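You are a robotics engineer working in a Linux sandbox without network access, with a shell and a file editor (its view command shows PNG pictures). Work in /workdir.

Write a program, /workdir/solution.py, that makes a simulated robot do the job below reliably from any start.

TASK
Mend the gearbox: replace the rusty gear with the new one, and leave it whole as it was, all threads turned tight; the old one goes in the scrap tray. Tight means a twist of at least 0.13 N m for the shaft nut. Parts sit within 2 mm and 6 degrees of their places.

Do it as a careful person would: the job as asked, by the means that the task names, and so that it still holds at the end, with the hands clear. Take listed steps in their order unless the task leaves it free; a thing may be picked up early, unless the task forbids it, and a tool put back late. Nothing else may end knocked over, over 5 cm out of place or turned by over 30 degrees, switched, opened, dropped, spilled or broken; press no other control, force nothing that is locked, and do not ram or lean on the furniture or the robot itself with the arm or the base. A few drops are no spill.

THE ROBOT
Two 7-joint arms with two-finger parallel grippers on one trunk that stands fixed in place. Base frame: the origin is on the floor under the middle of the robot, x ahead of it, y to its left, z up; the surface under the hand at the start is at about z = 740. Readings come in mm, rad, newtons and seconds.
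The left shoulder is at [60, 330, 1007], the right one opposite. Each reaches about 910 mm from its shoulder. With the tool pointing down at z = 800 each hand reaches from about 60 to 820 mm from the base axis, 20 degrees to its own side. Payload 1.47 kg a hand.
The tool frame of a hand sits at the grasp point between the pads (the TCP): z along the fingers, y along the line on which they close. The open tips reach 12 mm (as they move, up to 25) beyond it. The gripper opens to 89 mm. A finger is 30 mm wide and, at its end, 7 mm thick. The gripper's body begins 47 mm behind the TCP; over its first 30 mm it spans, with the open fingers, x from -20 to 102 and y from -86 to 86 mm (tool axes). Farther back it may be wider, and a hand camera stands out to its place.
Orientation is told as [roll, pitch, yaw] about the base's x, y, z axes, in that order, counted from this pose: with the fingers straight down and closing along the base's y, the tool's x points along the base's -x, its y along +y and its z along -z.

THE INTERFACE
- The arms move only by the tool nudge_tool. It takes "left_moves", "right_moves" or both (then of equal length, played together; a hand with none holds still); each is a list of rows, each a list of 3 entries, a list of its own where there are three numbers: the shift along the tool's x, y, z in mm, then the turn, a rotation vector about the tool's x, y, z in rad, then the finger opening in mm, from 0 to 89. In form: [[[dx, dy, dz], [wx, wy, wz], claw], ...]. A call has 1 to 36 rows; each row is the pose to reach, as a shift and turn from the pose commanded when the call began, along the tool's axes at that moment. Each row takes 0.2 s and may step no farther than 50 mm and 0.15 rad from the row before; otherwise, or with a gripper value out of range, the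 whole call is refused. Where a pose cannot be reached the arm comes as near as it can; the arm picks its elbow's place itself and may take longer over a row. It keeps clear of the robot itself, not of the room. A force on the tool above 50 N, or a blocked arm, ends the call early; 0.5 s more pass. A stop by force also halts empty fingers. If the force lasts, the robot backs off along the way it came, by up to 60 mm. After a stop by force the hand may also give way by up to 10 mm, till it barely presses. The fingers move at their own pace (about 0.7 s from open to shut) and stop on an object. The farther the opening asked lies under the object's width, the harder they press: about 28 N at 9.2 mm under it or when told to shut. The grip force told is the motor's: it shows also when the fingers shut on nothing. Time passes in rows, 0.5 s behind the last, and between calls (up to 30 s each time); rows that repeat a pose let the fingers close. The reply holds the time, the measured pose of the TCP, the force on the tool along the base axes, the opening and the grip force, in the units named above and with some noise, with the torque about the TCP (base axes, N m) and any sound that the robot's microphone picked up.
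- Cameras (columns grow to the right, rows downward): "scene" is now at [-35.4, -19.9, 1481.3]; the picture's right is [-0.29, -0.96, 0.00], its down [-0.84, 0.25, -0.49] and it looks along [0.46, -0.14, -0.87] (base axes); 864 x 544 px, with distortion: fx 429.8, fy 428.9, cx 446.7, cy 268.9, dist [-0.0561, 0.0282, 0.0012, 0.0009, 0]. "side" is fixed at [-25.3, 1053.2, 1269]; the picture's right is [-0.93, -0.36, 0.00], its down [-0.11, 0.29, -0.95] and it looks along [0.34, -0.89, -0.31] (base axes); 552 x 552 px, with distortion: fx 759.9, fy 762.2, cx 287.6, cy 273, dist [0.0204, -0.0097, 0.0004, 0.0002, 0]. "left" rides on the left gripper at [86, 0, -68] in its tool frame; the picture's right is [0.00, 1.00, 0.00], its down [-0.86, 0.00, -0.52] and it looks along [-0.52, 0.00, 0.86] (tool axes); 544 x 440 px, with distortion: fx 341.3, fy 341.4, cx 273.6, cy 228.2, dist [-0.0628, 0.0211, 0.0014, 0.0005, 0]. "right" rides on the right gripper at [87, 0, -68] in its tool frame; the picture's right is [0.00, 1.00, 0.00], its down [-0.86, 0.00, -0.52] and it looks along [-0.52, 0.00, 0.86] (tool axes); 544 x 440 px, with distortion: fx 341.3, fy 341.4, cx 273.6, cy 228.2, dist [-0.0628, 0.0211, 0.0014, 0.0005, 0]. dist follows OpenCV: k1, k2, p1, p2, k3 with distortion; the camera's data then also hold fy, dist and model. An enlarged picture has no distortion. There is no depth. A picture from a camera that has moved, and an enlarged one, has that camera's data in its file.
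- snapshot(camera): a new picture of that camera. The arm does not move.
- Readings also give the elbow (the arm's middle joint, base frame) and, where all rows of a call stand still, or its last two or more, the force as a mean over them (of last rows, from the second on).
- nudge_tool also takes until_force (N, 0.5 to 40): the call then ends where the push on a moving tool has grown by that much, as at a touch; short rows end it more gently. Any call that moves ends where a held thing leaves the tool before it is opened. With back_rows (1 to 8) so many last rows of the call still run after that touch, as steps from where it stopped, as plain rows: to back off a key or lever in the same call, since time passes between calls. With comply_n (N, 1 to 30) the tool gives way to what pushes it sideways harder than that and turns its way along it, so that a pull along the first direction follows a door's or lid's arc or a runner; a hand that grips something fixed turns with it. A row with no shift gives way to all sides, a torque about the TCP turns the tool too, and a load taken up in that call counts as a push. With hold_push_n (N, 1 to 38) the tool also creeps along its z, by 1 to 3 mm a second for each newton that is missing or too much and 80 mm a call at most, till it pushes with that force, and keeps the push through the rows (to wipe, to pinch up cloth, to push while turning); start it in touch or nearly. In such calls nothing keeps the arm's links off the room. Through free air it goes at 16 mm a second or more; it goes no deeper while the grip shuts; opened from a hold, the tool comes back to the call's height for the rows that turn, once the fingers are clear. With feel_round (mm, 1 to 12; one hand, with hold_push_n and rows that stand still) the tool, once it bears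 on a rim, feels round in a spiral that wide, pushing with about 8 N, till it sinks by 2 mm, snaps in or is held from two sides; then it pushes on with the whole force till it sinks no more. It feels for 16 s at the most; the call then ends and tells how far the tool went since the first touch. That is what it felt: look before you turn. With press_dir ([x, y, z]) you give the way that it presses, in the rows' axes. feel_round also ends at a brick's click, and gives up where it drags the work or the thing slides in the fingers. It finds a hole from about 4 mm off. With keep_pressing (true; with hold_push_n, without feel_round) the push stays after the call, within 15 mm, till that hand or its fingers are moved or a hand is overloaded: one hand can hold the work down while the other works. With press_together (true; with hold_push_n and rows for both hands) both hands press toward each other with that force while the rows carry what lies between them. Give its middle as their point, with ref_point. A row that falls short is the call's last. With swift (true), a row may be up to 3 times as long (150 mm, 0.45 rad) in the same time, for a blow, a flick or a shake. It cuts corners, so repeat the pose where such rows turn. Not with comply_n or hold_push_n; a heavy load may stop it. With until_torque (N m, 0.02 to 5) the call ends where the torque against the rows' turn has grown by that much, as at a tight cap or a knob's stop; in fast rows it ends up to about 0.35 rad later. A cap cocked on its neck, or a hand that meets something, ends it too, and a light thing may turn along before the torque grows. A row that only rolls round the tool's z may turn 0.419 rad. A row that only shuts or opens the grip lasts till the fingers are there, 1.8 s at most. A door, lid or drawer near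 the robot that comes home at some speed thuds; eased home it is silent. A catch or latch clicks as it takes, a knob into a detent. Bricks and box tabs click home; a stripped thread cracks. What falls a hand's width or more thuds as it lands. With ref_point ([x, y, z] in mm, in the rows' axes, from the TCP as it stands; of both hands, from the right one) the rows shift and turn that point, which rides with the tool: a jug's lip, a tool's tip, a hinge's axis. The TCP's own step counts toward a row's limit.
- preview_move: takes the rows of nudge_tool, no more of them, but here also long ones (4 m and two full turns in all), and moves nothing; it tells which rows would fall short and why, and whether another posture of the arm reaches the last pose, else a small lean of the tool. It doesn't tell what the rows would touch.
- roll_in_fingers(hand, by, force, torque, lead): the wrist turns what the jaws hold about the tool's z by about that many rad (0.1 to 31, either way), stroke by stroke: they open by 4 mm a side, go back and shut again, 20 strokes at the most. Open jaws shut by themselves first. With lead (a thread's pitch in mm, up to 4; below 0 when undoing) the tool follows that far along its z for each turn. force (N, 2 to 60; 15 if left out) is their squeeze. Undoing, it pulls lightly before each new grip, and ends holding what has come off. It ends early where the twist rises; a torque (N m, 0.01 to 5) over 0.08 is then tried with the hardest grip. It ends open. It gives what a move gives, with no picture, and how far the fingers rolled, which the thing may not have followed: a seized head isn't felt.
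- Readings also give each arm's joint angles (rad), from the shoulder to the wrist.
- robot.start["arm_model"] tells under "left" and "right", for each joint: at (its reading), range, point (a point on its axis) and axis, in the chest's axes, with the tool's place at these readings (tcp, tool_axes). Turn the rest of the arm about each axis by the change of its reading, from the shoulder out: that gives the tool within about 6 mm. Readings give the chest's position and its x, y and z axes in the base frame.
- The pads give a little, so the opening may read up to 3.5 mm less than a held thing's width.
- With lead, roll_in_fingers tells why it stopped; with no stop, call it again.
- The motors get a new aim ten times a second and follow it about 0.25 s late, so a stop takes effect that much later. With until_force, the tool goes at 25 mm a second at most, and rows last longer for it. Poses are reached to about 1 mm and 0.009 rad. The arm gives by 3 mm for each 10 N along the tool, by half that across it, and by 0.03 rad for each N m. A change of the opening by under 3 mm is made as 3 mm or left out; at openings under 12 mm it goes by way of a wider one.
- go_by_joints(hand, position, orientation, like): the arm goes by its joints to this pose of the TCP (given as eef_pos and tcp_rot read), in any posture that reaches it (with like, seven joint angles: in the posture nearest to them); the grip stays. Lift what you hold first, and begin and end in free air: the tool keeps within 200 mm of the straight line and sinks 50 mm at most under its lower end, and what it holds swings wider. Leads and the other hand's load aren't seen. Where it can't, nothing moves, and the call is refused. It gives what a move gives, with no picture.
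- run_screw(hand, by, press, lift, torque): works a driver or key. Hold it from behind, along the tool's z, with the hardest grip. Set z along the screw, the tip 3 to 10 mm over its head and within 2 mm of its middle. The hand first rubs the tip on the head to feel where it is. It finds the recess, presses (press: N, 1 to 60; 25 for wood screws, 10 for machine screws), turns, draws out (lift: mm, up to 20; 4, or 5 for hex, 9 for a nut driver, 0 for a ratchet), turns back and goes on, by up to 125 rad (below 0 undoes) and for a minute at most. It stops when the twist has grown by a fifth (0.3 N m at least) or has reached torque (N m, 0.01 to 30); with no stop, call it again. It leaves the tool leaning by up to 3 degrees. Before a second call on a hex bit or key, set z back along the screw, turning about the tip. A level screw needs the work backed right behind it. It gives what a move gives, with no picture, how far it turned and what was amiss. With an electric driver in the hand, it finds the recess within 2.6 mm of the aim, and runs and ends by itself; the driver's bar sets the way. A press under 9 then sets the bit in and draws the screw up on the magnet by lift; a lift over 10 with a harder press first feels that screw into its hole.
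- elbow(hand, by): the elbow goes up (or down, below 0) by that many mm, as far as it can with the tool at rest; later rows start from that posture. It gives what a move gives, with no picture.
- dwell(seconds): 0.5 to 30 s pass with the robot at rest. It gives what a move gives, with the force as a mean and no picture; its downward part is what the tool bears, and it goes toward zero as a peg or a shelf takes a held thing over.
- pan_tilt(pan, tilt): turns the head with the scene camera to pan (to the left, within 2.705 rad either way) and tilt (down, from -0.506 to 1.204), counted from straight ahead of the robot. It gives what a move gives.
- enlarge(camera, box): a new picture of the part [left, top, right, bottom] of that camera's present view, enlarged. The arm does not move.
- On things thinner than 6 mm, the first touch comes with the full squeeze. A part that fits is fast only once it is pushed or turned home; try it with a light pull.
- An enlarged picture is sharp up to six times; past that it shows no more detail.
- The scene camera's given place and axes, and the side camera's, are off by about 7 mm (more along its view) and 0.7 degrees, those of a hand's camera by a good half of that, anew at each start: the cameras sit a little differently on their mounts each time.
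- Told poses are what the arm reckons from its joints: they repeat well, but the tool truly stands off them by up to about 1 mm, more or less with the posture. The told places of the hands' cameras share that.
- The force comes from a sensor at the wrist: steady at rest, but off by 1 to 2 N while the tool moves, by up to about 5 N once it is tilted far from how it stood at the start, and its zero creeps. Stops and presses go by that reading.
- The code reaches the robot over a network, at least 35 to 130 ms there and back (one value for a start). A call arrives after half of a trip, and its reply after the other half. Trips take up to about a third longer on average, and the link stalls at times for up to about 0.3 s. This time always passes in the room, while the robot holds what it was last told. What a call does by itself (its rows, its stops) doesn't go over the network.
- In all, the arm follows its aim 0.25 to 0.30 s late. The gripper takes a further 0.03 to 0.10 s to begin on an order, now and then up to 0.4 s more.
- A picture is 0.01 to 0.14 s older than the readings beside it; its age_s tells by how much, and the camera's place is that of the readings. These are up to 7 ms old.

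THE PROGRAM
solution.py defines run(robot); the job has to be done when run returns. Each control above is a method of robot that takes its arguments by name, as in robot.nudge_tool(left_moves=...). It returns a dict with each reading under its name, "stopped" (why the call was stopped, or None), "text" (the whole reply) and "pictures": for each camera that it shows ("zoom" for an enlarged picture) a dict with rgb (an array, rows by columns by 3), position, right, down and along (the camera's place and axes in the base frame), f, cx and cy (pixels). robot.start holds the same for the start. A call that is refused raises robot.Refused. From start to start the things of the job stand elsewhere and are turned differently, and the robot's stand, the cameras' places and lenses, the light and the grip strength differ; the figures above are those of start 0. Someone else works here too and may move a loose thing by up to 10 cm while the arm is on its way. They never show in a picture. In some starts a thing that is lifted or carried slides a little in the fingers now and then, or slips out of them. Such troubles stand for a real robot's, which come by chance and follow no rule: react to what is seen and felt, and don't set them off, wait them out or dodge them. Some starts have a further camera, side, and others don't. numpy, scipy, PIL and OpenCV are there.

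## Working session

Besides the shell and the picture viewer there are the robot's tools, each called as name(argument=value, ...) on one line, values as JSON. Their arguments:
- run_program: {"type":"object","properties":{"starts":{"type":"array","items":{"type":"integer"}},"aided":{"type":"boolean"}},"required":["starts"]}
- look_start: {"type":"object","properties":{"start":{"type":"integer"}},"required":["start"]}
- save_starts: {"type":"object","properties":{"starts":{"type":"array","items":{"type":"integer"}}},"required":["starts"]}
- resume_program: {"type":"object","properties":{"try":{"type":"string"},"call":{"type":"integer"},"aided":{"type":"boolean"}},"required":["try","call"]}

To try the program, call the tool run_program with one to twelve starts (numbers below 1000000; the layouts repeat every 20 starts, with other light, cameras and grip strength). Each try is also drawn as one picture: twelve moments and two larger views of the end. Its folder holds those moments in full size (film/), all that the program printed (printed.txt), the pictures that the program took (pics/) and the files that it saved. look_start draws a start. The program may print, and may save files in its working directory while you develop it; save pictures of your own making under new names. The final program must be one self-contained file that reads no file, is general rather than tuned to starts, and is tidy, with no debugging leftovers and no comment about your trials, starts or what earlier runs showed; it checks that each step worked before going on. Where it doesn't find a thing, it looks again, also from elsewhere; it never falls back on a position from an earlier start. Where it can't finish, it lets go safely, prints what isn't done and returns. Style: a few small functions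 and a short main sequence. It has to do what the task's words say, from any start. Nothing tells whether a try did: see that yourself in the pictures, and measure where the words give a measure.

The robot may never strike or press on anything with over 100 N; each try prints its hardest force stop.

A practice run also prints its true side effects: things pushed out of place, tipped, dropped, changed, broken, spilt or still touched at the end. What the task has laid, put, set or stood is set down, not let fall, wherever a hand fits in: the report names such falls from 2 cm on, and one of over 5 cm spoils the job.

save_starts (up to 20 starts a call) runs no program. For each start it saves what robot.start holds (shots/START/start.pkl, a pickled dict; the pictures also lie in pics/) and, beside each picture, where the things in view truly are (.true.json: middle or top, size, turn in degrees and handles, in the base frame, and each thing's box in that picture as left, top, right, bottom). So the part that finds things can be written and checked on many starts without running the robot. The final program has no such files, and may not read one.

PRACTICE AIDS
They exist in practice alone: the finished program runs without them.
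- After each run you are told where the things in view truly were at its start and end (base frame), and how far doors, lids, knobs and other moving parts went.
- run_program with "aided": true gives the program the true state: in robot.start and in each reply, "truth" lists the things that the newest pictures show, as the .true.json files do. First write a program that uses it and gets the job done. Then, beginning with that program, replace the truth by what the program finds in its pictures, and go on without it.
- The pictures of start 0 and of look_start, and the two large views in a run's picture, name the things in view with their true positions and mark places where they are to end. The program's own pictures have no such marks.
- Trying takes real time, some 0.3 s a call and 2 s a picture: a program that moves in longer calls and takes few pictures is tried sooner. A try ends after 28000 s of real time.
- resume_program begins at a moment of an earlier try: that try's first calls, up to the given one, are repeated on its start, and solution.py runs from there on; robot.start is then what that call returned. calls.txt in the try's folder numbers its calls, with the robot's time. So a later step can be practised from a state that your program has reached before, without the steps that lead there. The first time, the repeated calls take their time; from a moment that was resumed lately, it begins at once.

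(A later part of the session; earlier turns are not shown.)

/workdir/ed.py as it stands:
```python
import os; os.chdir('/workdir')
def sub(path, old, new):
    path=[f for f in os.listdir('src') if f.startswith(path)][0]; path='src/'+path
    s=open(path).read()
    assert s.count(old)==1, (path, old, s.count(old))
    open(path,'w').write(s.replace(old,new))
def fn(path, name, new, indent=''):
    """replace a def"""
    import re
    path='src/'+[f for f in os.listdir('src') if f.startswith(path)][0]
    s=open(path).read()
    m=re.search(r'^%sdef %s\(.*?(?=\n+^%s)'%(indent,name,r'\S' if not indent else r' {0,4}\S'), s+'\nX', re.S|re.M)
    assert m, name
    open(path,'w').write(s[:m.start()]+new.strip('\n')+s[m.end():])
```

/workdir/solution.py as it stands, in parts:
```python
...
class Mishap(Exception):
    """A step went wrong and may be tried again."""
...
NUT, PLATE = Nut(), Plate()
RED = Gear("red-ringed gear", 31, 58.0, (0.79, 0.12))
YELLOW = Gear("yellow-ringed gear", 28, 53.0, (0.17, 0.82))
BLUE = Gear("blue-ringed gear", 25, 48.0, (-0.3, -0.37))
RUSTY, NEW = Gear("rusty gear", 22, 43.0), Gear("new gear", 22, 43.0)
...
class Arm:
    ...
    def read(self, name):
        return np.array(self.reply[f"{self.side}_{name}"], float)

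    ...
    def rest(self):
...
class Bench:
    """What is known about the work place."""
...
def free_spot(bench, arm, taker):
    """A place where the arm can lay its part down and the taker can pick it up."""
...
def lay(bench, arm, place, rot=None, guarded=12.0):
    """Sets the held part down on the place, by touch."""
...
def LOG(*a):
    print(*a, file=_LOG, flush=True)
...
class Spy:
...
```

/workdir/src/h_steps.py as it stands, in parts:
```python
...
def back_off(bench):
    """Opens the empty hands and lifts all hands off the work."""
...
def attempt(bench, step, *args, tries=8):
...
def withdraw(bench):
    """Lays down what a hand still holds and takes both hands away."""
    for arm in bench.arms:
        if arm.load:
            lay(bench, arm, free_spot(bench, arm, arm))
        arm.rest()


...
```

run_program(starts=[160,161,162,163,165,166,167,168,172,174], aided=true)

```text
start 160: the program ran to its end; ended at 665 s after 402 calls; force stops 0; side effects: none; picture: runs/030_start160/film.png
truly, at the start (base frame, mm): new gear middle [369.0, 278.0, 766.0], turned -90.0 degrees; blue-ringed gear middle [415.0, -131.0, 799.0], turned -90.0 degrees; yellow-ringed gear middle [415.0, -131.0, 812.0], turned -90.0 degrees; red-ringed gear middle [415.0, -131.0, 825.0], turned -90.0 degrees; bridge plate middle [415.0, -110.0, 836.0], turned -90.0 degrees; shaft nut middle [415.0, -131.0, 848.0], turned -90.0 degrees; rusty gear middle [415.0, -131.0, 786.0], turned -90.0 degrees; scrap tray top [299.0, -418.0, 744.0], turned -89.0 degrees; gearbox case middle [415.0, -110.0, 796.0], turned -90.0 degrees; spare gear board middle [329.0, 198.0, 752.0], turned -90.0 degrees; yellow wiping cloth middle [544.0, 191.0, 756.0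], its own corners [[503.0, 228.0, 741.0], [589.0, 198.0, 741.0], [486.0, 136.0, 766.0], [437.0, 230.0, 742.0]], 32% lying open; scrap tray middle [299.0, -418.0, 757.0], turned -89.0 degrees; gearbox leaflet middle [712.0, -89.0, 873.0], turned -95.0 degrees
truly, at the end (base frame, mm): new gear middle [415.0, -131.0, 786.0], turned -90.0 degrees; blue-ringed gear middle [415.0, -131.0, 799.0], turned -90.0 degrees; yellow-ringed gear middle [415.0, -131.0, 812.0], turned -90.0 degrees; red-ringed gear middle [415.0, -131.0, 825.0], turned -90.0 degrees; bridge plate middle [416.0, -109.0, 836.0], turned -90.0 degrees; shaft nut middle [415.0, -131.0, 848.0], turned -176.0 degrees; rusty gear middle [301.0, -419.0, 750.0], turned -136.0 degrees; scrap tray top [299.0, -418.0, 744.0], turned -89.0 degrees; scrap tray middle [299.0, -418.0, 757.0], turned -89.0 degrees; white wiping cloth middle [528.0, 421.0, 763.0], its own corners [[542.0, 331.0, 741.0], [554.0, 415.0, 741.0], [535.0, 505.0, 741.0], [524.0, 348.0, 749.0]], 18% lying open
Setback: the shaft nut has left the fingers
Setback: the blue-ringed gear has left the fingers
Setback: the rusty gear has left the fingers
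Setback: the blue-ringed gear has left the fingers
Setback: the bridge plate has left the fingers
Setback: the shaft nut has left the fingers
The nut is on its seat, tightened to 0.24 N m.

start 161: the program ran to its end; ended at 1038 s after 601 calls; force stops 0; side effects: none; picture: runs/030_start161/film.png
truly, at the start (base frame, mm): new gear middle [560.0, 341.0, 766.0], turned -94.0 degrees; blue-ringed gear middle [615.0, -31.0, 799.0], turned -90.0 degrees; yellow-ringed gear middle [615.0, -31.0, 812.0], turned -90.0 degrees; red-ringed gear middle [615.0, -31.0, 825.0], turned -90.0 degrees; bridge plate middle [615.0, -10.0, 836.0], turned -90.0 degrees; shaft nut middle [615.0, -31.0, 848.0], turned -90.0 degrees; rusty gear middle [615.0, -31.0, 786.0], turned -90.0 degrees; scrap tray top [540.0, -293.0, 744.0], turned -67.0 degrees; spare gear board middle [514.0, 265.0, 752.0], turned -94.0 degrees; gearbox case middle [615.0, -10.0, 796.0], turned -90.0 degrees; scrap tray middle [540.0, -293.0, 757.0], turned -67.0 degrees; yellow wiping cloth middle [744.0, 291.0, 756.0], its own corners [[703.0, 328.0, 741.0], [789.0, 298.0, 741.0], [686.0, 236.0, 766.0], [637.0, 330.0, 742.0]], 32% lying open
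truly, at the end (base frame, mm): new gear middle [615.0, -31.0, 786.0], turned -74.0 degrees; blue-ringed gear middle [615.0, -31.0, 799.0], turned -47.0 degrees; yellow-ringed gear middle [615.0, -31.0, 812.0], turned -103.0 degrees; red-ringed gear middle [615.0, -31.0, 825.0], turned -55.0 degrees; bridge plate middle [616.0, -10.0, 836.0], turned -90.0 degrees; shaft nut middle [615.0, -31.0, 848.0], turned 122.0 degrees; rusty gear middle [540.0, -292.0, 750.0], turned -34.0 degrees; scrap tray top [540.0, -293.0, 744.0], turned -67.0 degrees
Setback: the new gear has left the fingers
Setback: the shaft nut has left the fingers
Setback: the shaft nut was not found
Setback: the shaft nut was not found
Setback: the red-ringed gear has left the fingers
Setback: the red-ringed gear has left the fingers
Setback: the yellow-ringed gear has left the fingers
Setback: the blue-ringed gear has left the fingers
Setback: the rusty gear has left the fingers
Setback: the new gear has left the fingers
Setback: the yellow-ringed gear has left the fingers
Setback: the yellow-ringed gear has left the fingers
Setback: the fingers did not get round the red-ringed gear
Setback: the bridge plate has left the fingers
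Setback: the shaft nut has left the fingers
Setback: the fingers did not get round the shaft nut
The nut is on its seat, tightened to 0.26 N m.

start 162: the program ran to its end; ended at 627 s after 376 calls; force stops 0; side effects: none; picture: runs/030_start162/film.png
truly, at the start (base frame, mm): new gear middle [524.0, 339.0, 766.0], turned -93.0 degrees; blue-ringed gear middle [565.0, -81.0, 799.0], turned -90.0 degrees; yellow-ringed gear middle [565.0, -81.0, 812.0], turned -90.0 degrees; red-ringed gear middle [565.0, -81.0, 825.0], turned -90.0 degrees; bridge plate middle [565.0, -60.0, 836.0], turned -90.0 degrees; shaft nut middle [565.0, -81.0, 848.0], turned -90.0 degrees; rusty gear middle [565.0, -81.0, 786.0], turned -90.0 degrees; scrap tray top [480.0, -338.0, 744.0], turned -106.0 degrees; spare gear board middle [480.0, 261.0, 752.0], turned -93.0 degrees; gearbox case middle [565.0, -60.0, 796.0], turned -90.0 degrees; scrap tray middle [480.0, -338.0, 757.0], turned -106.0 degrees; yellow wiping cloth middle [694.0, 241.0, 756.0], its own corners [[653.0, 278.0, 741.0], [739.0, 248.0, 741.0], [636.0, 186.0, 766.0], [587.0, 280.0, 742.0]], 32% lying open
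truly, at the end (base frame, mm): new gear middle [565.0, -81.0, 786.0], turned 171.0 degrees; blue-ringed gear middle [565.0, -81.0, 799.0], turned -90.0 degrees; yellow-ringed gear middle [565.0, -81.0, 812.0], turned 0.0 degrees; red-ringed gear middle [565.0, -81.0, 825.0], turned -91.0 degrees; bridge plate middle [565.0, -60.0, 836.0], turned -91.0 degrees; shaft nut middle [565.0, -81.0, 848.0], turned -1.0 degrees; rusty gear middle [480.0, -339.0, 750.0], turned -151.0 degrees; scrap tray top [480.0, -338.0, 744.0], turned -106.0 degrees; scrap tray middle [480.0, -338.0, 757.0], turned -106.0 degrees
Setback: the shaft nut has left the fingers
Setback: the red-ringed gear has left the fingers
Setback: the yellow-ringed gear has left the fingers
Setback: the new gear has left the fingers
Setback: the shaft nut has left the fingers
The nut is on its seat, tightened to 0.29 N m.

start 163: the program ran to its end; ended at 981 s after 503 calls; force stops 0; side effects: gb gear2 on the floor; picture: runs/030_start163/film.png
truly, at the start (base frame, mm): new gear middle [524.0, 304.0, 766.0], turned -93.0 degrees; blue-ringed gear middle [565.0, -81.0, 799.0], turned -90.0 degrees; yellow-ringed gear middle [565.0, -81.0, 812.0], turned -90.0 degrees; red-ringed gear middle [565.0, -81.0, 825.0], turned -90.0 degrees; bridge plate middle [565.0, -60.0, 836.0], turned -90.0 degrees; shaft nut middle [565.0, -81.0, 848.0], turned -90.0 degrees; rusty gear middle [565.0, -81.0, 786.0], turned -90.0 degrees; scrap tray top [491.0, -305.0, 744.0], turned -64.0 degrees; spare gear board middle [479.0, 227.0, 752.0], turned -93.0 degrees; scrap tray middle [491.0, -305.0, 757.0], turned -64.0 degrees; gearbox case middle [565.0, -60.0, 796.0], turned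 -90.0 degrees
truly, at the end (base frame, mm): 
Setback: the new gear has left the fingers
Setback: the shaft nut has left the fingers
Setback: the red-ringed gear has left the fingers
Setback: the yellow-ringed gear has left the fingers
Setback: the yellow-ringed gear was not found
Setback: the yellow-ringed gear was not found
Setback: the yellow-ringed gear was not found
Setback: the yellow-ringed gear was not found
Setback: the yellow-ringed gear was not found
Setback: the yellow-ringed gear was not found
Setback: the yellow-ringed gear was not found
Giving up: too many setbacks. Not done: lay the yellow-ringed gear aside, lay the blue-ringed gear aside, put the rusty gear in the scrap tray, fit the new gear, fit the blue-ringed gear, fit the yellow-ringed gear, fit the red-ringed gear, fit the bridge plate, tighten the nut, take the hands away.

start 165: the program ran to its end; ended at 1141 s after 690 calls; force stops 0; side effects: none; picture: runs/030_start165/film.png
truly, at the start (base frame, mm): new gear middle [395.0, 452.0, 766.0], turned -90.0 degrees; blue-ringed gear middle [465.0, 69.0, 799.0], turned -90.0 degrees; yellow-ringed gear middle [465.0, 69.0, 812.0], turned -90.0 degrees; red-ringed gear middle [465.0, 69.0, 825.0], turned -90.0 degrees; bridge plate middle [465.0, 90.0, 836.0], turned -90.0 degrees; shaft nut middle [465.0, 69.0, 848.0], turned -90.0 degrees; rusty gear middle [465.0, 69.0, 786.0], turned -90.0 degrees; scrap tray top [373.0, -216.0, 744.0], turned -72.0 degrees; scrap tray middle [373.0, -216.0, 757.0], turned -72.0 degrees; spare gear board middle [355.0, 372.0, 752.0], turned -90.0 degrees; gearbox case middle [465.0, 90.0, 796.0], turned -90.0 degrees; yellow wiping cloth middle [594.0, 391.0, 756.0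], its own corners [[553.0, 428.0, 741.0], [639.0, 398.0, 741.0], [536.0, 336.0, 766.0], [487.0, 430.0, 742.0]], 32% lying open
truly, at the end (base frame, mm): new gear middle [465.0, 69.0, 787.0], turned -90.0 degrees; blue-ringed gear middle [465.0, 69.0, 799.0], turned -33.0 degrees; yellow-ringed gear middle [465.0, 69.0, 812.0], turned -141.0 degrees; red-ringed gear middle [465.0, 69.0, 825.0], turned -90.0 degrees; bridge plate middle [465.0, 90.0, 836.0], turned -90.0 degrees; shaft nut middle [157.0, -157.0, 56.0], turned -78.0 degrees; rusty gear middle [375.0, -217.0, 750.0], turned -27.0 degrees; scrap tray top [373.0, -216.0, 744.0], turned -72.0 degrees; spare gear board middle [355.0, 372.0, 752.0], turned -90.0 degrees
Setback: the shaft nut has left the fingers
Setback: the yellow-ringed gear has left the fingers
Setback: the blue-ringed gear has left the fingers
Setback: the shaft nut has left the fingers
Setback: the shaft nut was not found
Setback: the shaft nut was not found
Setback: the shaft nut was not found
Setback: the shaft nut was not found
Setback: the shaft nut was not found
Setback: the shaft nut was not found
Setback: the shaft nut was not found
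Giving up: too many setbacks. Not done: tighten the nut, take the hands away.

start 166: the program ran to its end; ended at 670 s after 412 calls; force stops 0; side effects: none; picture: runs/030_start166/film.png
truly, at the start (base frame, mm): new gear middle [420.0, 384.0, 766.0], turned -89.0 degrees; blue-ringed gear middle [465.0, 19.0, 799.0], turned -90.0 degrees; yellow-ringed gear middle [465.0, 19.0, 812.0], turned -90.0 degrees; red-ringed gear middle [465.0, 19.0, 825.0], turned -90.0 degrees; bridge plate middle [465.0, 40.0, 836.0], turned -90.0 degrees; shaft nut middle [465.0, 19.0, 848.0], turned -90.0 degrees; rusty gear middle [465.0, 19.0, 786.0], turned -90.0 degrees; scrap tray top [364.0, -239.0, 744.0], turned -111.0 degrees; spare gear board middle [381.0, 304.0, 752.0], turned -89.0 degrees; scrap tray middle [364.0, -239.0, 757.0], turned -111.0 degrees; gearbox case middle [465.0, 40.0, 796.0], turned -90.0 degrees; yellow wiping cloth middle [594.0, 341.0, 756.0], its own corners [[554.0, 378.0, 741.0], [640.0, 348.0, 741.0], [536.0, 286.0, 766.0], [487.0, 380.0, 742.0]], 32% lying open
truly, at the end (base frame, mm): new gear middle [465.0, 19.0, 786.0], turned -90.0 degrees; blue-ringed gear middle [465.0, 19.0, 799.0], turned -135.0 degrees; yellow-ringed gear middle [465.0, 19.0, 812.0], turned 165.0 degrees; red-ringed gear middle [465.0, 19.0, 825.0], turned -90.0 degrees; bridge plate middle [465.0, 39.0, 836.0], turned -91.0 degrees; shaft nut middle [465.0, 19.0, 848.0], turned 118.0 degrees; rusty gear middle [364.0, -240.0, 750.0], turned -66.0 degrees; scrap tray top [364.0, -239.0, 744.0], turned -111.0 degrees; spare gear board middle [381.0, 304.0, 752.0], turned -89.0 degrees; scrap tray middle [364.0, -239.0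, 757.0], turned -111.0 degrees
Setback: the shaft nut has left the fingers
Setback: the yellow-ringed gear has left the fingers
Setback: the blue-ringed gear has left the fingers
Setback: the new gear has left the fingers
Setback: the red-ringed gear has left the fingers
Setback: the fingers did not get round the red-ringed gear
Setback: the shaft nut has left the fingers
The nut is on its seat, tightened to 0.25 N m.

start 167: the program ran to its end; ended at 744 s after 453 calls; force stops 0; side effects: none; picture: runs/030_start167/film.png
truly, at the start (base frame, mm): new gear middle [599.0, 329.0, 766.0], turned -90.0 degrees; blue-ringed gear middle [665.0, -81.0, 799.0], turned -90.0 degrees; yellow-ringed gear middle [665.0, -81.0, 812.0], turned -90.0 degrees; red-ringed gear middle [665.0, -81.0, 825.0], turned -90.0 degrees; bridge plate middle [665.0, -60.0, 836.0], turned -90.0 degrees; shaft nut middle [665.0, -81.0, 848.0], turned -90.0 degrees; rusty gear middle [665.0, -81.0, 786.0], turned -90.0 degrees; scrap tray top [555.0, -332.0, 744.0], turned -74.0 degrees; scrap tray middle [555.0, -332.0, 757.0], turned -74.0 degrees; spare gear board middle [559.0, 249.0, 752.0], turned -90.0 degrees
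truly, at the end (base frame, mm): new gear middle [665.0, -81.0, 786.0], turned -90.0 degrees; blue-ringed gear middle [665.0, -81.0, 799.0], turned -90.0 degrees; yellow-ringed gear middle [665.0, -81.0, 812.0], turned -90.0 degrees; red-ringed gear middle [665.0, -81.0, 825.0], turned -113.0 degrees; bridge plate middle [666.0, -60.0, 836.0], turned -90.0 degrees; shaft nut middle [665.0, -81.0, 848.0], turned 178.0 degrees; rusty gear middle [555.0, -330.0, 750.0], turned -119.0 degrees; scrap tray top [555.0, -332.0, 744.0], turned -74.0 degrees
Setback: the new gear has left the fingers
Setback: the shaft nut has left the fingers
Setback: the blue-ringed gear has left the fingers
Setback: the new gear has left the fingers
Setback: the new gear has left the fingers
Setback: the yellow-ringed gear has left the fingers
Setback: the red-ringed gear has left the fingers
Setback: the fingers did not get round the red-ringed gear
Setback: the bridge plate has left the fingers
Setback: the shaft nut has left the fingers
The nut is on its seat, tightened to 0.26 N m.

start 168: the program ran to its end; ended at 646 s after 375 calls; force stops 0; side effects: none; picture: runs/030_start168/film.png
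truly, at the start (base frame, mm): new gear middle [367.0, 360.0, 766.0], turned -92.0 degrees; blue-ringed gear middle [415.0, -31.0, 799.0], turned -90.0 degrees; yellow-ringed gear middle [415.0, -31.0, 812.0], turned -90.0 degrees; red-ringed gear middle [415.0, -31.0, 825.0], turned -90.0 degrees; bridge plate middle [415.0, -10.0, 836.0], turned -90.0 degrees; shaft nut middle [415.0, -31.0, 848.0], turned -90.0 degrees; rusty gear middle [415.0, -31.0, 786.0], turned -90.0 degrees; scrap tray top [313.0, -257.0, 744.0], turned -126.0 degrees; scrap tray middle [313.0, -257.0, 757.0], turned -126.0 degrees; gearbox case middle [415.0, -10.0, 796.0], turned -90.0 degrees; gearbox leaflet middle [693.0, 5.0, 873.0], turned -91.0 degrees; spare gear board middle [324.0, 282.0, 752.0], turned -92.0 degrees; cloth tote middle [650.0, -385.0, 786.0], turned -90.0 degrees; yellow wiping cloth middle [544.0, 291.0, 756.0], its own corners [[503.0, 328.0, 741.0], [589.0, 298.0, 741.0], [486.0, 236.0, 766.0], [437.0, 330.0, 742.0]], 32% lying open
truly, at the end (base frame, mm): new gear middle [415.0, -31.0, 786.0], turned -91.0 degrees; blue-ringed gear middle [415.0, -31.0, 799.0], turned -177.0 degrees; yellow-ringed gear middle [415.0, -31.0, 812.0], turned -91.0 degrees; red-ringed gear middle [415.0, -31.0, 825.0], turned -103.0 degrees; bridge plate middle [415.0, -10.0, 836.0], turned -91.0 degrees; shaft nut middle [415.0, -31.0, 848.0], turned -133.0 degrees; rusty gear middle [315.0, -258.0, 750.0], turned 67.0 degrees; scrap tray top [313.0, -257.0, 744.0], turned -126.0 degrees; spare gear board middle [324.0, 282.0, 752.0], turned -92.0 degrees; white wiping cloth middle [528.0, 521.0, 763.0], its own corners [[542.0, 431.0, 741.0], [553.0, 515.0, 741.0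], [535.0, 605.0, 741.0], [524.0, 448.0, 749.0]], 18% lying open; scrap tray middle [313.0, -257.0, 757.0], turned -126.0 degrees
Setback: the shaft nut has left the fingers
Setback: the red-ringed gear has left the fingers
Setback: the blue-ringed gear has left the fingers
Setback: the rusty gear has left the fingers
Setback: the blue-ringed gear has left the fingers
Setback: the yellow-ringed gear has left the fingers
Setback: the red-ringed gear has left the fingers
The nut is on its seat, tightened to 0.28 N m.

start 172: the program ran to its end; ended at 763 s after 465 calls; force stops 0; side effects: none; picture: runs/030_start172/film.png
truly, at the start (base frame, mm): new gear middle [405.0, 288.0, 766.0], turned -90.0 degrees; blue-ringed gear middle [465.0, -81.0, 799.0], turned -90.0 degrees; yellow-ringed gear middle [465.0, -81.0, 812.0], turned -90.0 degrees; red-ringed gear middle [465.0, -81.0, 825.0], turned -90.0 degrees; bridge plate middle [465.0, -60.0, 836.0], turned -90.0 degrees; shaft nut middle [465.0, -81.0, 848.0], turned -90.0 degrees; rusty gear middle [465.0, -81.0, 786.0], turned -90.0 degrees; scrap tray top [405.0, -335.0, 744.0], turned -77.0 degrees; scrap tray middle [405.0, -335.0, 757.0], turned -77.0 degrees; gearbox case middle [465.0, -60.0, 796.0], turned -90.0 degrees; spare gear board middle [365.0, 208.0, 752.0], turned -90.0 degrees; gearbox leaflet middle [725.0, -50.0, 873.0], turned -90.0 degrees; cloth tote middle [700.0, -435.0, 786.0], turned -90.0 degrees
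truly, at the end (base frame, mm): new gear middle [465.0, -81.0, 786.0], turned -74.0 degrees; blue-ringed gear middle [465.0, -81.0, 799.0], turned -105.0 degrees; yellow-ringed gear middle [465.0, -81.0, 812.0], turned 180.0 degrees; red-ringed gear middle [465.0, -81.0, 825.0], turned -90.0 degrees; bridge plate middle [466.0, -60.0, 836.0], turned 90.0 degrees; shaft nut middle [465.0, -81.0, 848.0], turned 129.0 degrees; rusty gear middle [410.0, -331.0, 750.0], turned -124.0 degrees; scrap tray top [409.0, -334.0, 744.0], turned -77.0 degrees; scrap tray middle [409.0, -334.0, 757.0], turned -77.0 degrees
Setback: the new gear has left the fingers
Setback: the shaft nut has left the fingers
Setback: the bridge plate has left the fingers
Setback: the blue-ringed gear has left the fingers
Setback: the rusty gear has left the fingers
Setback: the new gear has left the fingers
Setback: the blue-ringed gear has left the fingers
Setback: the yellow-ringed gear has left the fingers
Setback: the shaft nut has left the fingers
The nut is on its seat, tightened to 0.26 N m.

start 174: the program ran to its end; ended at 638 s after 390 calls; force stops 0; side effects: none; picture: runs/030_start174/film.png
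truly, at the start (base frame, mm): new gear middle [413.0, 543.0, 766.0], turned -86.0 degrees; blue-ringed gear middle [465.0, 119.0, 799.0], turned -90.0 degrees; yellow-ringed gear middle [465.0, 119.0, 812.0], turned -90.0 degrees; red-ringed gear middle [465.0, 119.0, 825.0], turned -90.0 degrees; bridge plate middle [465.0, 140.0, 836.0], turned -90.0 degrees; shaft nut middle [465.0, 119.0, 848.0], turned -90.0 degrees; rusty gear middle [465.0, 119.0, 786.0], turned -90.0 degrees; scrap tray top [378.0, -176.0, 744.0], turned -85.0 degrees; spare gear board middle [379.0, 460.0, 752.0], turned -86.0 degrees; yellow wiping cloth middle [594.0, 441.0, 756.0], its own corners [[554.0, 478.0, 741.0], [640.0, 448.0, 741.0], [536.0, 386.0, 766.0], [487.0, 480.0, 742.0]], 32% lying open; gearbox case middle [465.0, 140.0, 796.0], turned -90.0 degrees; scrap tray middle [378.0, -176.0, 757.0], turned -85.0 degrees; gearbox leaflet middle [737.0, 164.0, 873.0], turned -89.0 degrees
truly, at the end (base frame, mm): new gear middle [465.0, 119.0, 786.0], turned -107.0 degrees; blue-ringed gear middle [465.0, 119.0, 799.0], turned -62.0 degrees; yellow-ringed gear middle [465.0, 119.0, 812.0], turned -116.0 degrees; red-ringed gear middle [465.0, 119.0, 825.0], turned -9.0 degrees; bridge plate middle [465.0, 140.0, 836.0], turned 89.0 degrees; shaft nut middle [465.0, 119.0, 848.0], turned 9.0 degrees; rusty gear middle [380.0, -177.0, 750.0], turned -40.0 degrees; scrap tray top [378.0, -176.0, 744.0], turned -85.0 degrees; spare gear board middle [379.0, 460.0, 752.0], turned -86.0 degrees
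Setback: the shaft nut has left the fingers
Setback: the bridge plate has left the fingers
Setback: the red-ringed gear has left the fingers
Setback: the rusty gear has left the fingers
Setback: the new gear has left the fingers
Setback: the fingers did not close on the new gear
Setback: the blue-ringed gear has left the fingers
Setback: the yellow-ringed gear has left the fingers
Setback: the bridge plate has left the fingers
Setback: the shaft nut has left the fingers
The nut is on its seat, tightened to 0.24 N m.
```

```bash
cd /workdir && ./rep 030 | grep -A30 -E "start16[135]" | cut -c1-110 | head -70; ./sl 030_start163 | grep -n -A7 "INJECT yellow" | cut -c1-170;  ./sl 030_start165 | grep -n -A7 "INJECT shaft" | cut -c1-170
```

```text
== 030_start161 STEP take the hands away
  inj new gear -> rel -122 24 6 tilt 0 guesses 0 line 88
  inj shaft nut -> rel -116 -6 13 tilt 44 guesses 40 line 143
     MISHAP the shaft nut was not found 228
     MISHAP the shaft nut was not found 318
  inj red-ringed gear -> rel -97 41 19 tilt 1 guesses 0 line 382
  SLIP red-ringed gear -> rel -104 55 14 tilt 19 guesses 1 line 397
  inj yellow-ringed gear -> rel -115 -4 15 tilt 156 guesses 1 line 443
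  inj blue-ringed gear -> rel -101 -6 13 tilt 162 guesses 1 line 488
  inj rusty gear -> rel -46 -115 13 tilt 23 guesses 5 line 533
  inj new gear -> rel -122 -5 6 tilt 180 guesses 1 line 596
  inj yellow-ringed gear -> rel -133 -41 6 tilt 180 guesses 1 line 670
  SLIP yellow-ringed gear -> rel -129 -33 6 tilt 180 guesses 0 line 693
     MISHAP the fingers did not get round the red-ringed gear 728
  inj bridge plate -> rel -74 -13 18 tilt 0 guesses 0 line 769
  inj shaft nut -> rel -55 -57 21 tilt 0 guesses 0 line 827
     MISHAP the fingers did not get round the shaft nut 837
== 030_start162 STEP take the hands away
  inj shaft nut -> rel -104 29 10 tilt 92 guesses 1 line 135
  inj red-ringed gear -> rel -113 -102 6 tilt 0 guesses 0 line 198
  inj yellow-ringed gear -> rel -114 -76 6 tilt 180 guesses 10 line 235
  inj new gear -> rel -129 -1 7 tilt 0 guesses 1 line 340
  inj shaft nut -> rel -72 -44 21 tilt 0 guesses 0 line 484
== 030_start163 STEP lay the yellow-ringed gear aside
  inj new gear -> rel -104 100 6 tilt 0 guesses 0 line 88
  inj shaft nut -> rel -133 -13 11 tilt 90 guesses 7 line 142
  inj red-ringed gear -> rel -84 -3 17 tilt 155 guesses 1 line 231
  inj yellow-ringed gear -> rel 0 -21 72 tilt 0 guesses 153 line 274
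     MISHAP the yellow-ringed gear was not found 343
     MISHAP the yellow-ringed gear was not found 412
     MISHAP the yellow-ringed gear was not found 487
     MISHAP the yellow-ringed gear was not found 562
     MISHAP the yellow-ringed gear was not found 623
     MISHAP the yellow-ringed gear was not found 694
     MISHAP the yellow-ringed gear was not found 773
== 030_start165 STEP tighten the nut
  inj shaft nut -> rel -23 -16 103 tilt 35 guesses 3 line 93
  inj yellow-ringed gear -> rel -134 -45 15 tilt 22 guesses 0 line 184
     gap2 [-0.656  0.819 -1.625] 279
  inj blue-ringed gear -> rel -73 -37 20 tilt 0 guesses 0 line 300
  inj shaft nut -> rel -308 -247 -684 tilt 97 guesses 147 line 418
     MISHAP the shaft nut was not found 521
     MISHAP the shaft nut was not found 610
     MISHAP the shaft nut was not found 700
     MISHAP the shaft nut was not found 798
     MISHAP the shaft nut was not found 900
     MISHAP the shaft nut was not found 1002
     MISHAP the shaft nut was not found 1083
== 030_start166 STEP take the hands away
  inj shaft nut -> rel -167 -94 7 tilt 0 guesses 7 line 93
  inj yellow-ringed gear -> rel -83 52 20 tilt 180 guesses 1 line 218
  inj blue-ringed gear -> rel -26 102 21 tilt 35 guesses 5 line 263
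  inj new gear -> rel -28 203 18 tilt 0 guesses 0 line 345
  inj red-ringed gear -> rel -153 -110 6 tilt 0 guesses 1 line 440
     MISHAP the fingers did not get round the red-ringed gear 460
  inj shaft nut -> rel -116 -2 7 tilt 180 guesses 1 line 537
== 030_start167 STEP take the hands away
  inj new gear -> rel -70 369 26 tilt 24 guesses 0 line 88
  inj shaft nut -> rel -95 -20 7 tilt 180 guesses 1 line 157
  inj blue-ringed gear -> rel -172 -17 6 tilt 0 guesses 0 line 257
  inj new gear -> rel -128 -8 6 tilt 0 guesses 1 line 317
  SLIP new gear -> rel -199 -7 6 tilt 0 guesses 1 line 337
  inj yellow-ringed gear -> rel -169 -141 6 tilt 0 guesses 0 line 410
  inj red-ringed gear -> rel -118 86 6 tilt 0 guesses 1 line 452
     MISHAP the fingers did not get round the red-ringed gear 472
  inj bridge plate -> rel -93 -41 14 tilt 165 guesses 0 line 512
111:INJECT yellow [-36.551 1.449 154.939]
112-MISHAP the yellow has left the fingers
113-look yellow [511.114 -47.472 755.162] -87.4 0.0 0.1 [-0.05 0. ]
114-guess yellow 4 []
115-guess yellow 4 []
116-guess yellow 75 []
117- #194 go_by r 0 t322.7 p[300.7,-480.0,1119.9] r[0.002,-0.002,-1.571] F[-0.3,-0.2,-0.2] o88.4 j7 -2.117 
118-strays [[524.0, 308.0, 755.0], [627.0, -77.0, 755.0]]
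40:INJECT shaft nut [-17.648 -17.693 154.96 ]
41- TRUE shaft nut [442.0, 74.0, 843.0] 151.0 35
42-MISHAP the shaft nut has left the fingers
43-look shaft nut [420.028 83.049 752.531] -85.2 94.7 0.25 [0.1 0.3]
44-guess shaft nut 51 [(([453., 185., 744.]), 94, 0.57)]
45-look shaft nut [467.144 166. 745.272] 5.6 100.2 0.35 [-0.06 -0.05]
46-guess shaft nut 51 []
47-guess shaft nut 150 [(([443., 74., 843.]), 35, 0.72)]
--
196:INJECT shaft nut [-20.637 -28.079 154.96 ]
197- TRUE shaft nut [104.0, -101.0, 147.0] 92.0 19
198-MISHAP the shaft nut has left the fingers
199-look shaft nut [433.554 83.815 752.917] 99.7 94.7 0.3 [-0.08 -0.1 ]
200-guess shaft nut 51 [(([418., 107., 770.]), 96, 0.49)]
201-look shaft nut [401.381 123.385 767.335] 85.4 93.3 0.37 [0.08 0.29]
202-guess shaft nut 51 [(([425., 53., 796.]), 83, 0.5)]
203- TRUE shaft nut [157.0, -157.0, 56.0] -79.0 97
```

```bash
cd /workdir && ./sl 030_start167 452,490 170; echo; ./sl 030_start161 715,745 170; echo;  ./sl 030_start166 440,475 170
```

```text
 TRUE red [547.0, 26.0, 746.0] -80.0 0
MISHAP the red has left the fingers
look red [547.701 22.983 742.354] -85.8 0.0 0.18 [-0.03 -0.1 ]
guess red 4 [(([546., 27., 747.]), 1, 0.81)]
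look red [546.701 26.21 745.929] 1.5 0.0 1.0 [-0.05 -0.1 ]
plan 0.5 yaw -126 tilt 0 dip 0 [ 0. -0. -16.25]
 TRUE shaft nut [569.0, -16.0, 750.0] -152.0 93
 #307 nudge r 7 {'force': 6.0} t483.4 p[547.0,26.3,774.6] r[0.0,-0.001,-2.204] F[0.0,0.1,-0.9] o68.8 j7 -0.159 row 5 force
 TRUE shaft nut [564.0, -23.0, 750.0] -155.0 92
MISHAP the fingers did not get round the red
look red [546.717 26.283 746.169] -91.4 0.0 1.0 [-0.05 -0.1 ]
plan 0.5 yaw -57 tilt 0 dip 0 [ 0. 0. -16.235]
 #314 nudge r 6 {'force': 6.0} t493.0 p[546.3,25.8,762.7] r[0.0,0.001,-0.988] F[0.1,0.1,0.1] o68.8 j7 -1.276 
 TRUE red [665.0, -81.0, 878.0] -109.0 0
hold red [ 0.037 0.168 -10.734] [ 0.201 -0.446 -0.503] [-0.4 -0.3 4.1] 0.84
 TRUE red [665.0, -81.0, 843.0] -113.0 0

look yellow [615.046 -30.27 812.779] 13.0 0.0 0.87 [-0.09 -0.1 ]
seated yellow [ 0.04 0.13 -0.16] 0.0 102.9
STEP fit the red
look red [ 448.706 -141.86 746.459] -46.0 0.0 0.99 [-0.08 -0.1 ]
plan 0.3 yaw -58 tilt 0 dip 0 [ 0. -0. -16.235]
 #477 nudge r 7 {'force': 6.0} t819.5 p[450.1,-141.9,773.4] r[0.007,0.0,-1.004] F[-0.7,-0.2,1.6] o69.2 j7 -1.299 row 6 force
MISHAP the fingers did not get round the red
look red [ 448.725 -141.896 746.451] -57.6 0.0 1.0 [-0.08 -0.1 ]
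plan 0.5 yaw -92 tilt 0 dip 0 [ -0. 0. -16.235]
 #484 nudge r 7 {'force': 6.0} t828.7 p[448.5,-141.5,762.2] r[-0.004,-0.002,-1.616] F[0.1,0.0,-0.3] o69.2 j7 -0.688 
 TRUE red [616.0, -31.0, 878.0] -55.0 0
hold red [-0.042 0.074 -9.265] [-0.413 -0.106 -0.016] [-0.4 -0.2 0.1] 0.9

 TRUE red [352.0, -27.0, 746.0] -91.0 0
MISHAP the red has left the fingers
look red [405.522 -5.452 735.711] -88.8 0.0 0.09 [0.12 0.37]
guess red 4 [(([355., -29., 747.]), 1, 0.75)]
look red [353.573 -27.685 746.735] 2.1 0.0 0.99 [-0.04 -0.1 ]
plan 0.8 yaw -4 tilt 0 dip 0 [ 0. -0. -16.235]
 TRUE red [312.0, -70.0, 746.0] -91.0 0
 #292 nudge l 6 {'force': 6.0} t462.0 p[353.7,-29.2,769.6] r[-0.012,-0.002,-0.061] F[-0.5,0.2,3.8] o69.3 j7 -1.78 row 6 force
 TRUE red [312.0, -70.0, 747.0] -90.0 3
MISHAP the fingers did not get round the red
 TRUE red [312.0, -70.0, 746.0] -91.0 0
look red [373.075 -7.1 747.916] -85.8 0.0 0.04 [-0.26 0.1 ]
guess red 4 [(([314., -71., 747.]), 0, 0.94)]
```

```bash
cd /workdir && grep -n -A45 "^def attempt" src/h_steps.py; grep -n -B2 -A4 "cost, hand = min" src/g_handle.py | cut -c1-160; grep -n "def run\|attempt\|withdraw" dbg.py
```

```text
200:def attempt(bench, step, *args, tries=8):
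201-    bench.failed.clear()
202-    for count in range(tries):
203-        try:
204-            if count:
205-                back_off(bench)
206-            return step(bench, *args)
207-        except (Mishap, bench.robot.Refused) as mishap:
208-            print(f"Setback: {mishap}")
209-            LOG("MISHAP", mishap)
210-    raise Stuck("too many setbacks")
211-
212-
213-def withdraw(bench):
214-    """Lays down what a hand still holds and takes both hands away."""
215-    for arm in bench.arms:
216-        if arm.load:
217-            lay(bench, arm, free_spot(bench, arm, arm))
218-        arm.rest()
219-
220-
221-def run(robot):
222-    robot = Spy(robot)  # DEBUG
223-    bench = Bench(robot)
224-    steps = [("find the things", survey_bench), ("measure the gearbox", survey_gearbox),
225-             ("lay the new gear ready", prepare), ("undo the nut", unscrew)]
226-    steps += [(f"lay the {part.name} aside", park, part) for part in (NUT, PLATE, RED, YELLOW, BLUE)]
227-    steps += [("put the rusty gear in the scrap tray", scrap, RUSTY)]
228-    steps += [(f"fit the {part.name}", fit, part) for part in (NEW, BLUE, YELLOW, RED, PLATE)]
229-    steps += [("tighten the nut", fasten), ("take the hands away", withdraw)]
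230-    try:
231-        while steps:
232-            LOG("STEP", steps[0][0])
233-            attempt(bench, *steps[0][1:])
234-            steps.pop(0)
235-    except Stuck as reason:
236-        print(f"Giving up: {reason}. Not done: {', '.join(step[0] for step in steps)}.")
237-        try:
238-            attempt(bench, back_off)
239-            attempt(bench, withdraw)
240-        except Stuck:
241-            print("The hands could not be taken away.")
195-                        for pos, rot in bench.failed)
196-        plans.append((cost, Pose(hand.pos + back * hand.rot[:, 2], hand.rot)))
197:    cost, hand = min(plans, key=lambda plan: plan[0])  # DEBUG
198-    if cost > 0.3: LOG("plan", round(cost, 1), "yaw", round(math.degrees(yaw_of(hand.rot))), "tilt", round(math.degrees(tilt_of(hand.rot))), "dip", round(ma
199-    return min(plans, key=lambda plan: plan[0])[1]
200-
201-
```

```bash
cd /workdir && cat > /tmp/e.py <<'EOF'
from ed import *
sub('g','    cost, hand = min(plans, key=lambda plan: plan[0])  # DEBUG\n','''    if not plans:
        raise Mishap(f"the {part.name} cannot be gripped as it lies")
    cost, hand = min(plans, key=lambda plan: plan[0])  # DEBUG
''')
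s=open('src/h_steps.py').read()
s=s[:s.index('def withdraw(bench):')]+'''def withdraw(bench):
    """Lays down what a hand still holds and takes both hands away."""
    back_off(bench)
    for arm in bench.arms:
        if arm.load:
            lay(bench, arm, free_spot(bench, arm, arm))
        arm.rest()


def carry_out(bench, steps):
    """Takes the steps in their order; at one that cannot be done, tells what is left."""
    for done, (_, *step) in enumerate(steps):
        LOG("STEP", steps[done][0])
        try:
            attempt(bench, *step)
        except Stuck as reason:
            print(f"Giving up: {reason}. Not done: {', '.join(name for name, *_ in steps[done:])}.")
            return


def run(robot):
    robot = Spy(robot)  # DEBUG
    bench = Bench(robot)
    carry_out(bench, [
        ("find the things", survey_bench),
        ("measure the gearbox", survey_gearbox),
        ("lay the new gear ready", prepare),
        ("undo the nut", unscrew),
        *((f"lay the {part.name} aside", park, part) for part in (NUT, PLATE, RED, YELLOW, BLUE)),
        ("put the rusty gear in the scrap tray", scrap, RUSTY),
        *((f"fit the {part.name}", fit, part) for part in (NEW, BLUE, YELLOW, RED, PLATE)),
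        ("tighten the nut", fasten),
    ])
    carry_out(bench, [("take the hands away", withdraw)])
'''
open('src/h_steps.py','w').write(s)
EOF
PYTHONPATH=/workdir python3 /tmp/e.py; ./fin; grep -n -i -E "truth|debug|LOG|open\(|pickle|start [0-9]|trial" solution.py; grep -n "#" solution.py | cut -c1-150; tail -62 solution.py
```

```text
1382 lines; longest 120
376:        def misses(trial):
378:                    for (pic, points, _), (aims, normals, _, scale) in zip(scene(trial * spread), edges)]
413:    warm = np.log((colours[:, 0] + 12) / (colours[:, 1] + 12))
420:    red, green, blue = np.log(cv2.GaussianBlur(colours, (0, 0), 0.7) + 6).transpose(2, 0, 1)
494:    change = np.abs(np.log((new + 10) / (old + 10))).max(-1) * seen
836:    red, green, blue = np.log(sample(pic["rgb"], project(pic, points)[None])[0] + 6.0).T
1102:    table = cv2.morphologyEx(masks["mat"], cv2.MORPH_CLOSE, np.ones((1, 101), np.uint8))
17:# Heights above the bench.
21:SWING = math.radians(150)  # the wrist turns this far to either side of its middle
22:TWIST_WANTED, TWIST_NEEDED = 0.23, 0.17  # N m; both leave room for the sensor's noise
24:AHEAD, WIDE = (550.0, 0.0), 750.0  # the middle and the half width of the area that an overview covers
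41:# ---------------------------------------------------------------- geometry
88:# ---------------------------------------------------------------- the parts
111:        self.least = least  # a close look must show this share of its edges
112:        self.bare = bare  # so much of its foot stays below the fingertips
237:# ---------------------------------------------------------------- pictures
408:# ---------------------------------------------------------------- things known by their colour
500:# ---------------------------------------------------------------- an arm
643:# ---------------------------------------------------------------- the bench
734:# ---------------------------------------------------------------- calibration
832:# ---------------------------------------------------------------- finding a part
945:# ---------------------------------------------------------------- planning a grip
1030:# ---------------------------------------------------------------- picking and laying
1144:# ---------------------------------------------------------------- the gears and the plate
1228:# ---------------------------------------------------------------- the nut
1327:# ---------------------------------------------------------------- the job
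    nut = nut_on_stud(bench)
    if nut is None or nut.pos[2] > seat.pos[2] + 1.8:
        unscrew(bench)
        raise Mishap("the nut did not come down to its seat")
    print(f"The nut is on its seat, tightened to {twist:.2f} N m.")


# ---------------------------------------------------------------- the job

def back_off(bench):
    """Opens the empty hands and lifts all hands off the work."""
    for arm in bench.arms:
        if not arm.resting and bench.gearbox is not None:
            if not arm.load:
                arm.release()
            arm.move(at_height(arm.aim.pos, max(arm.aim.pos[2], bench.headroom(arm.aim.pos))), step=20.0)


def attempt(bench, step, *args, tries=8):
    bench.failed.clear()
    for count in range(tries):
        try:
            if count:
                back_off(bench)
            return step(bench, *args)
        except (Mishap, bench.robot.Refused) as mishap:
            print(f"Setback: {mishap}")
    raise Stuck("too many setbacks")


def withdraw(bench):
    """Lays down what a hand still holds and takes both hands away."""
    back_off(bench)
    for arm in bench.arms:
        if arm.load:
            lay(bench, arm, free_spot(bench, arm, arm))
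        arm.rest()


def carry_out(bench, steps):
    """Takes the steps in their order; at one that cannot be done, tells what is left."""
    for done, (_, *step) in enumerate(steps):
        try:
            attempt(bench, *step)
        except Stuck as reason:
            print(f"Giving up: {reason}. Not done: {', '.join(name for name, *_ in steps[done:])}.")
            return


def run(robot):
    bench = Bench(robot)
    carry_out(bench, [
        ("find the things", survey_bench),
        ("measure the gearbox", survey_gearbox),
        ("lay the new gear ready", prepare),
        ("undo the nut", unscrew),
        *((f"lay the {part.name} aside", park, part) for part in (NUT, PLATE, RED, YELLOW, BLUE)),
        ("put the rusty gear in the scrap tray", scrap, RUSTY),
        *((f"fit the {part.name}", fit, part) for part in (NEW, BLUE, YELLOW, RED, PLATE)),
        ("tighten the nut", fasten),
    ])
    carry_out(bench, [("take the hands away", withdraw)])
```

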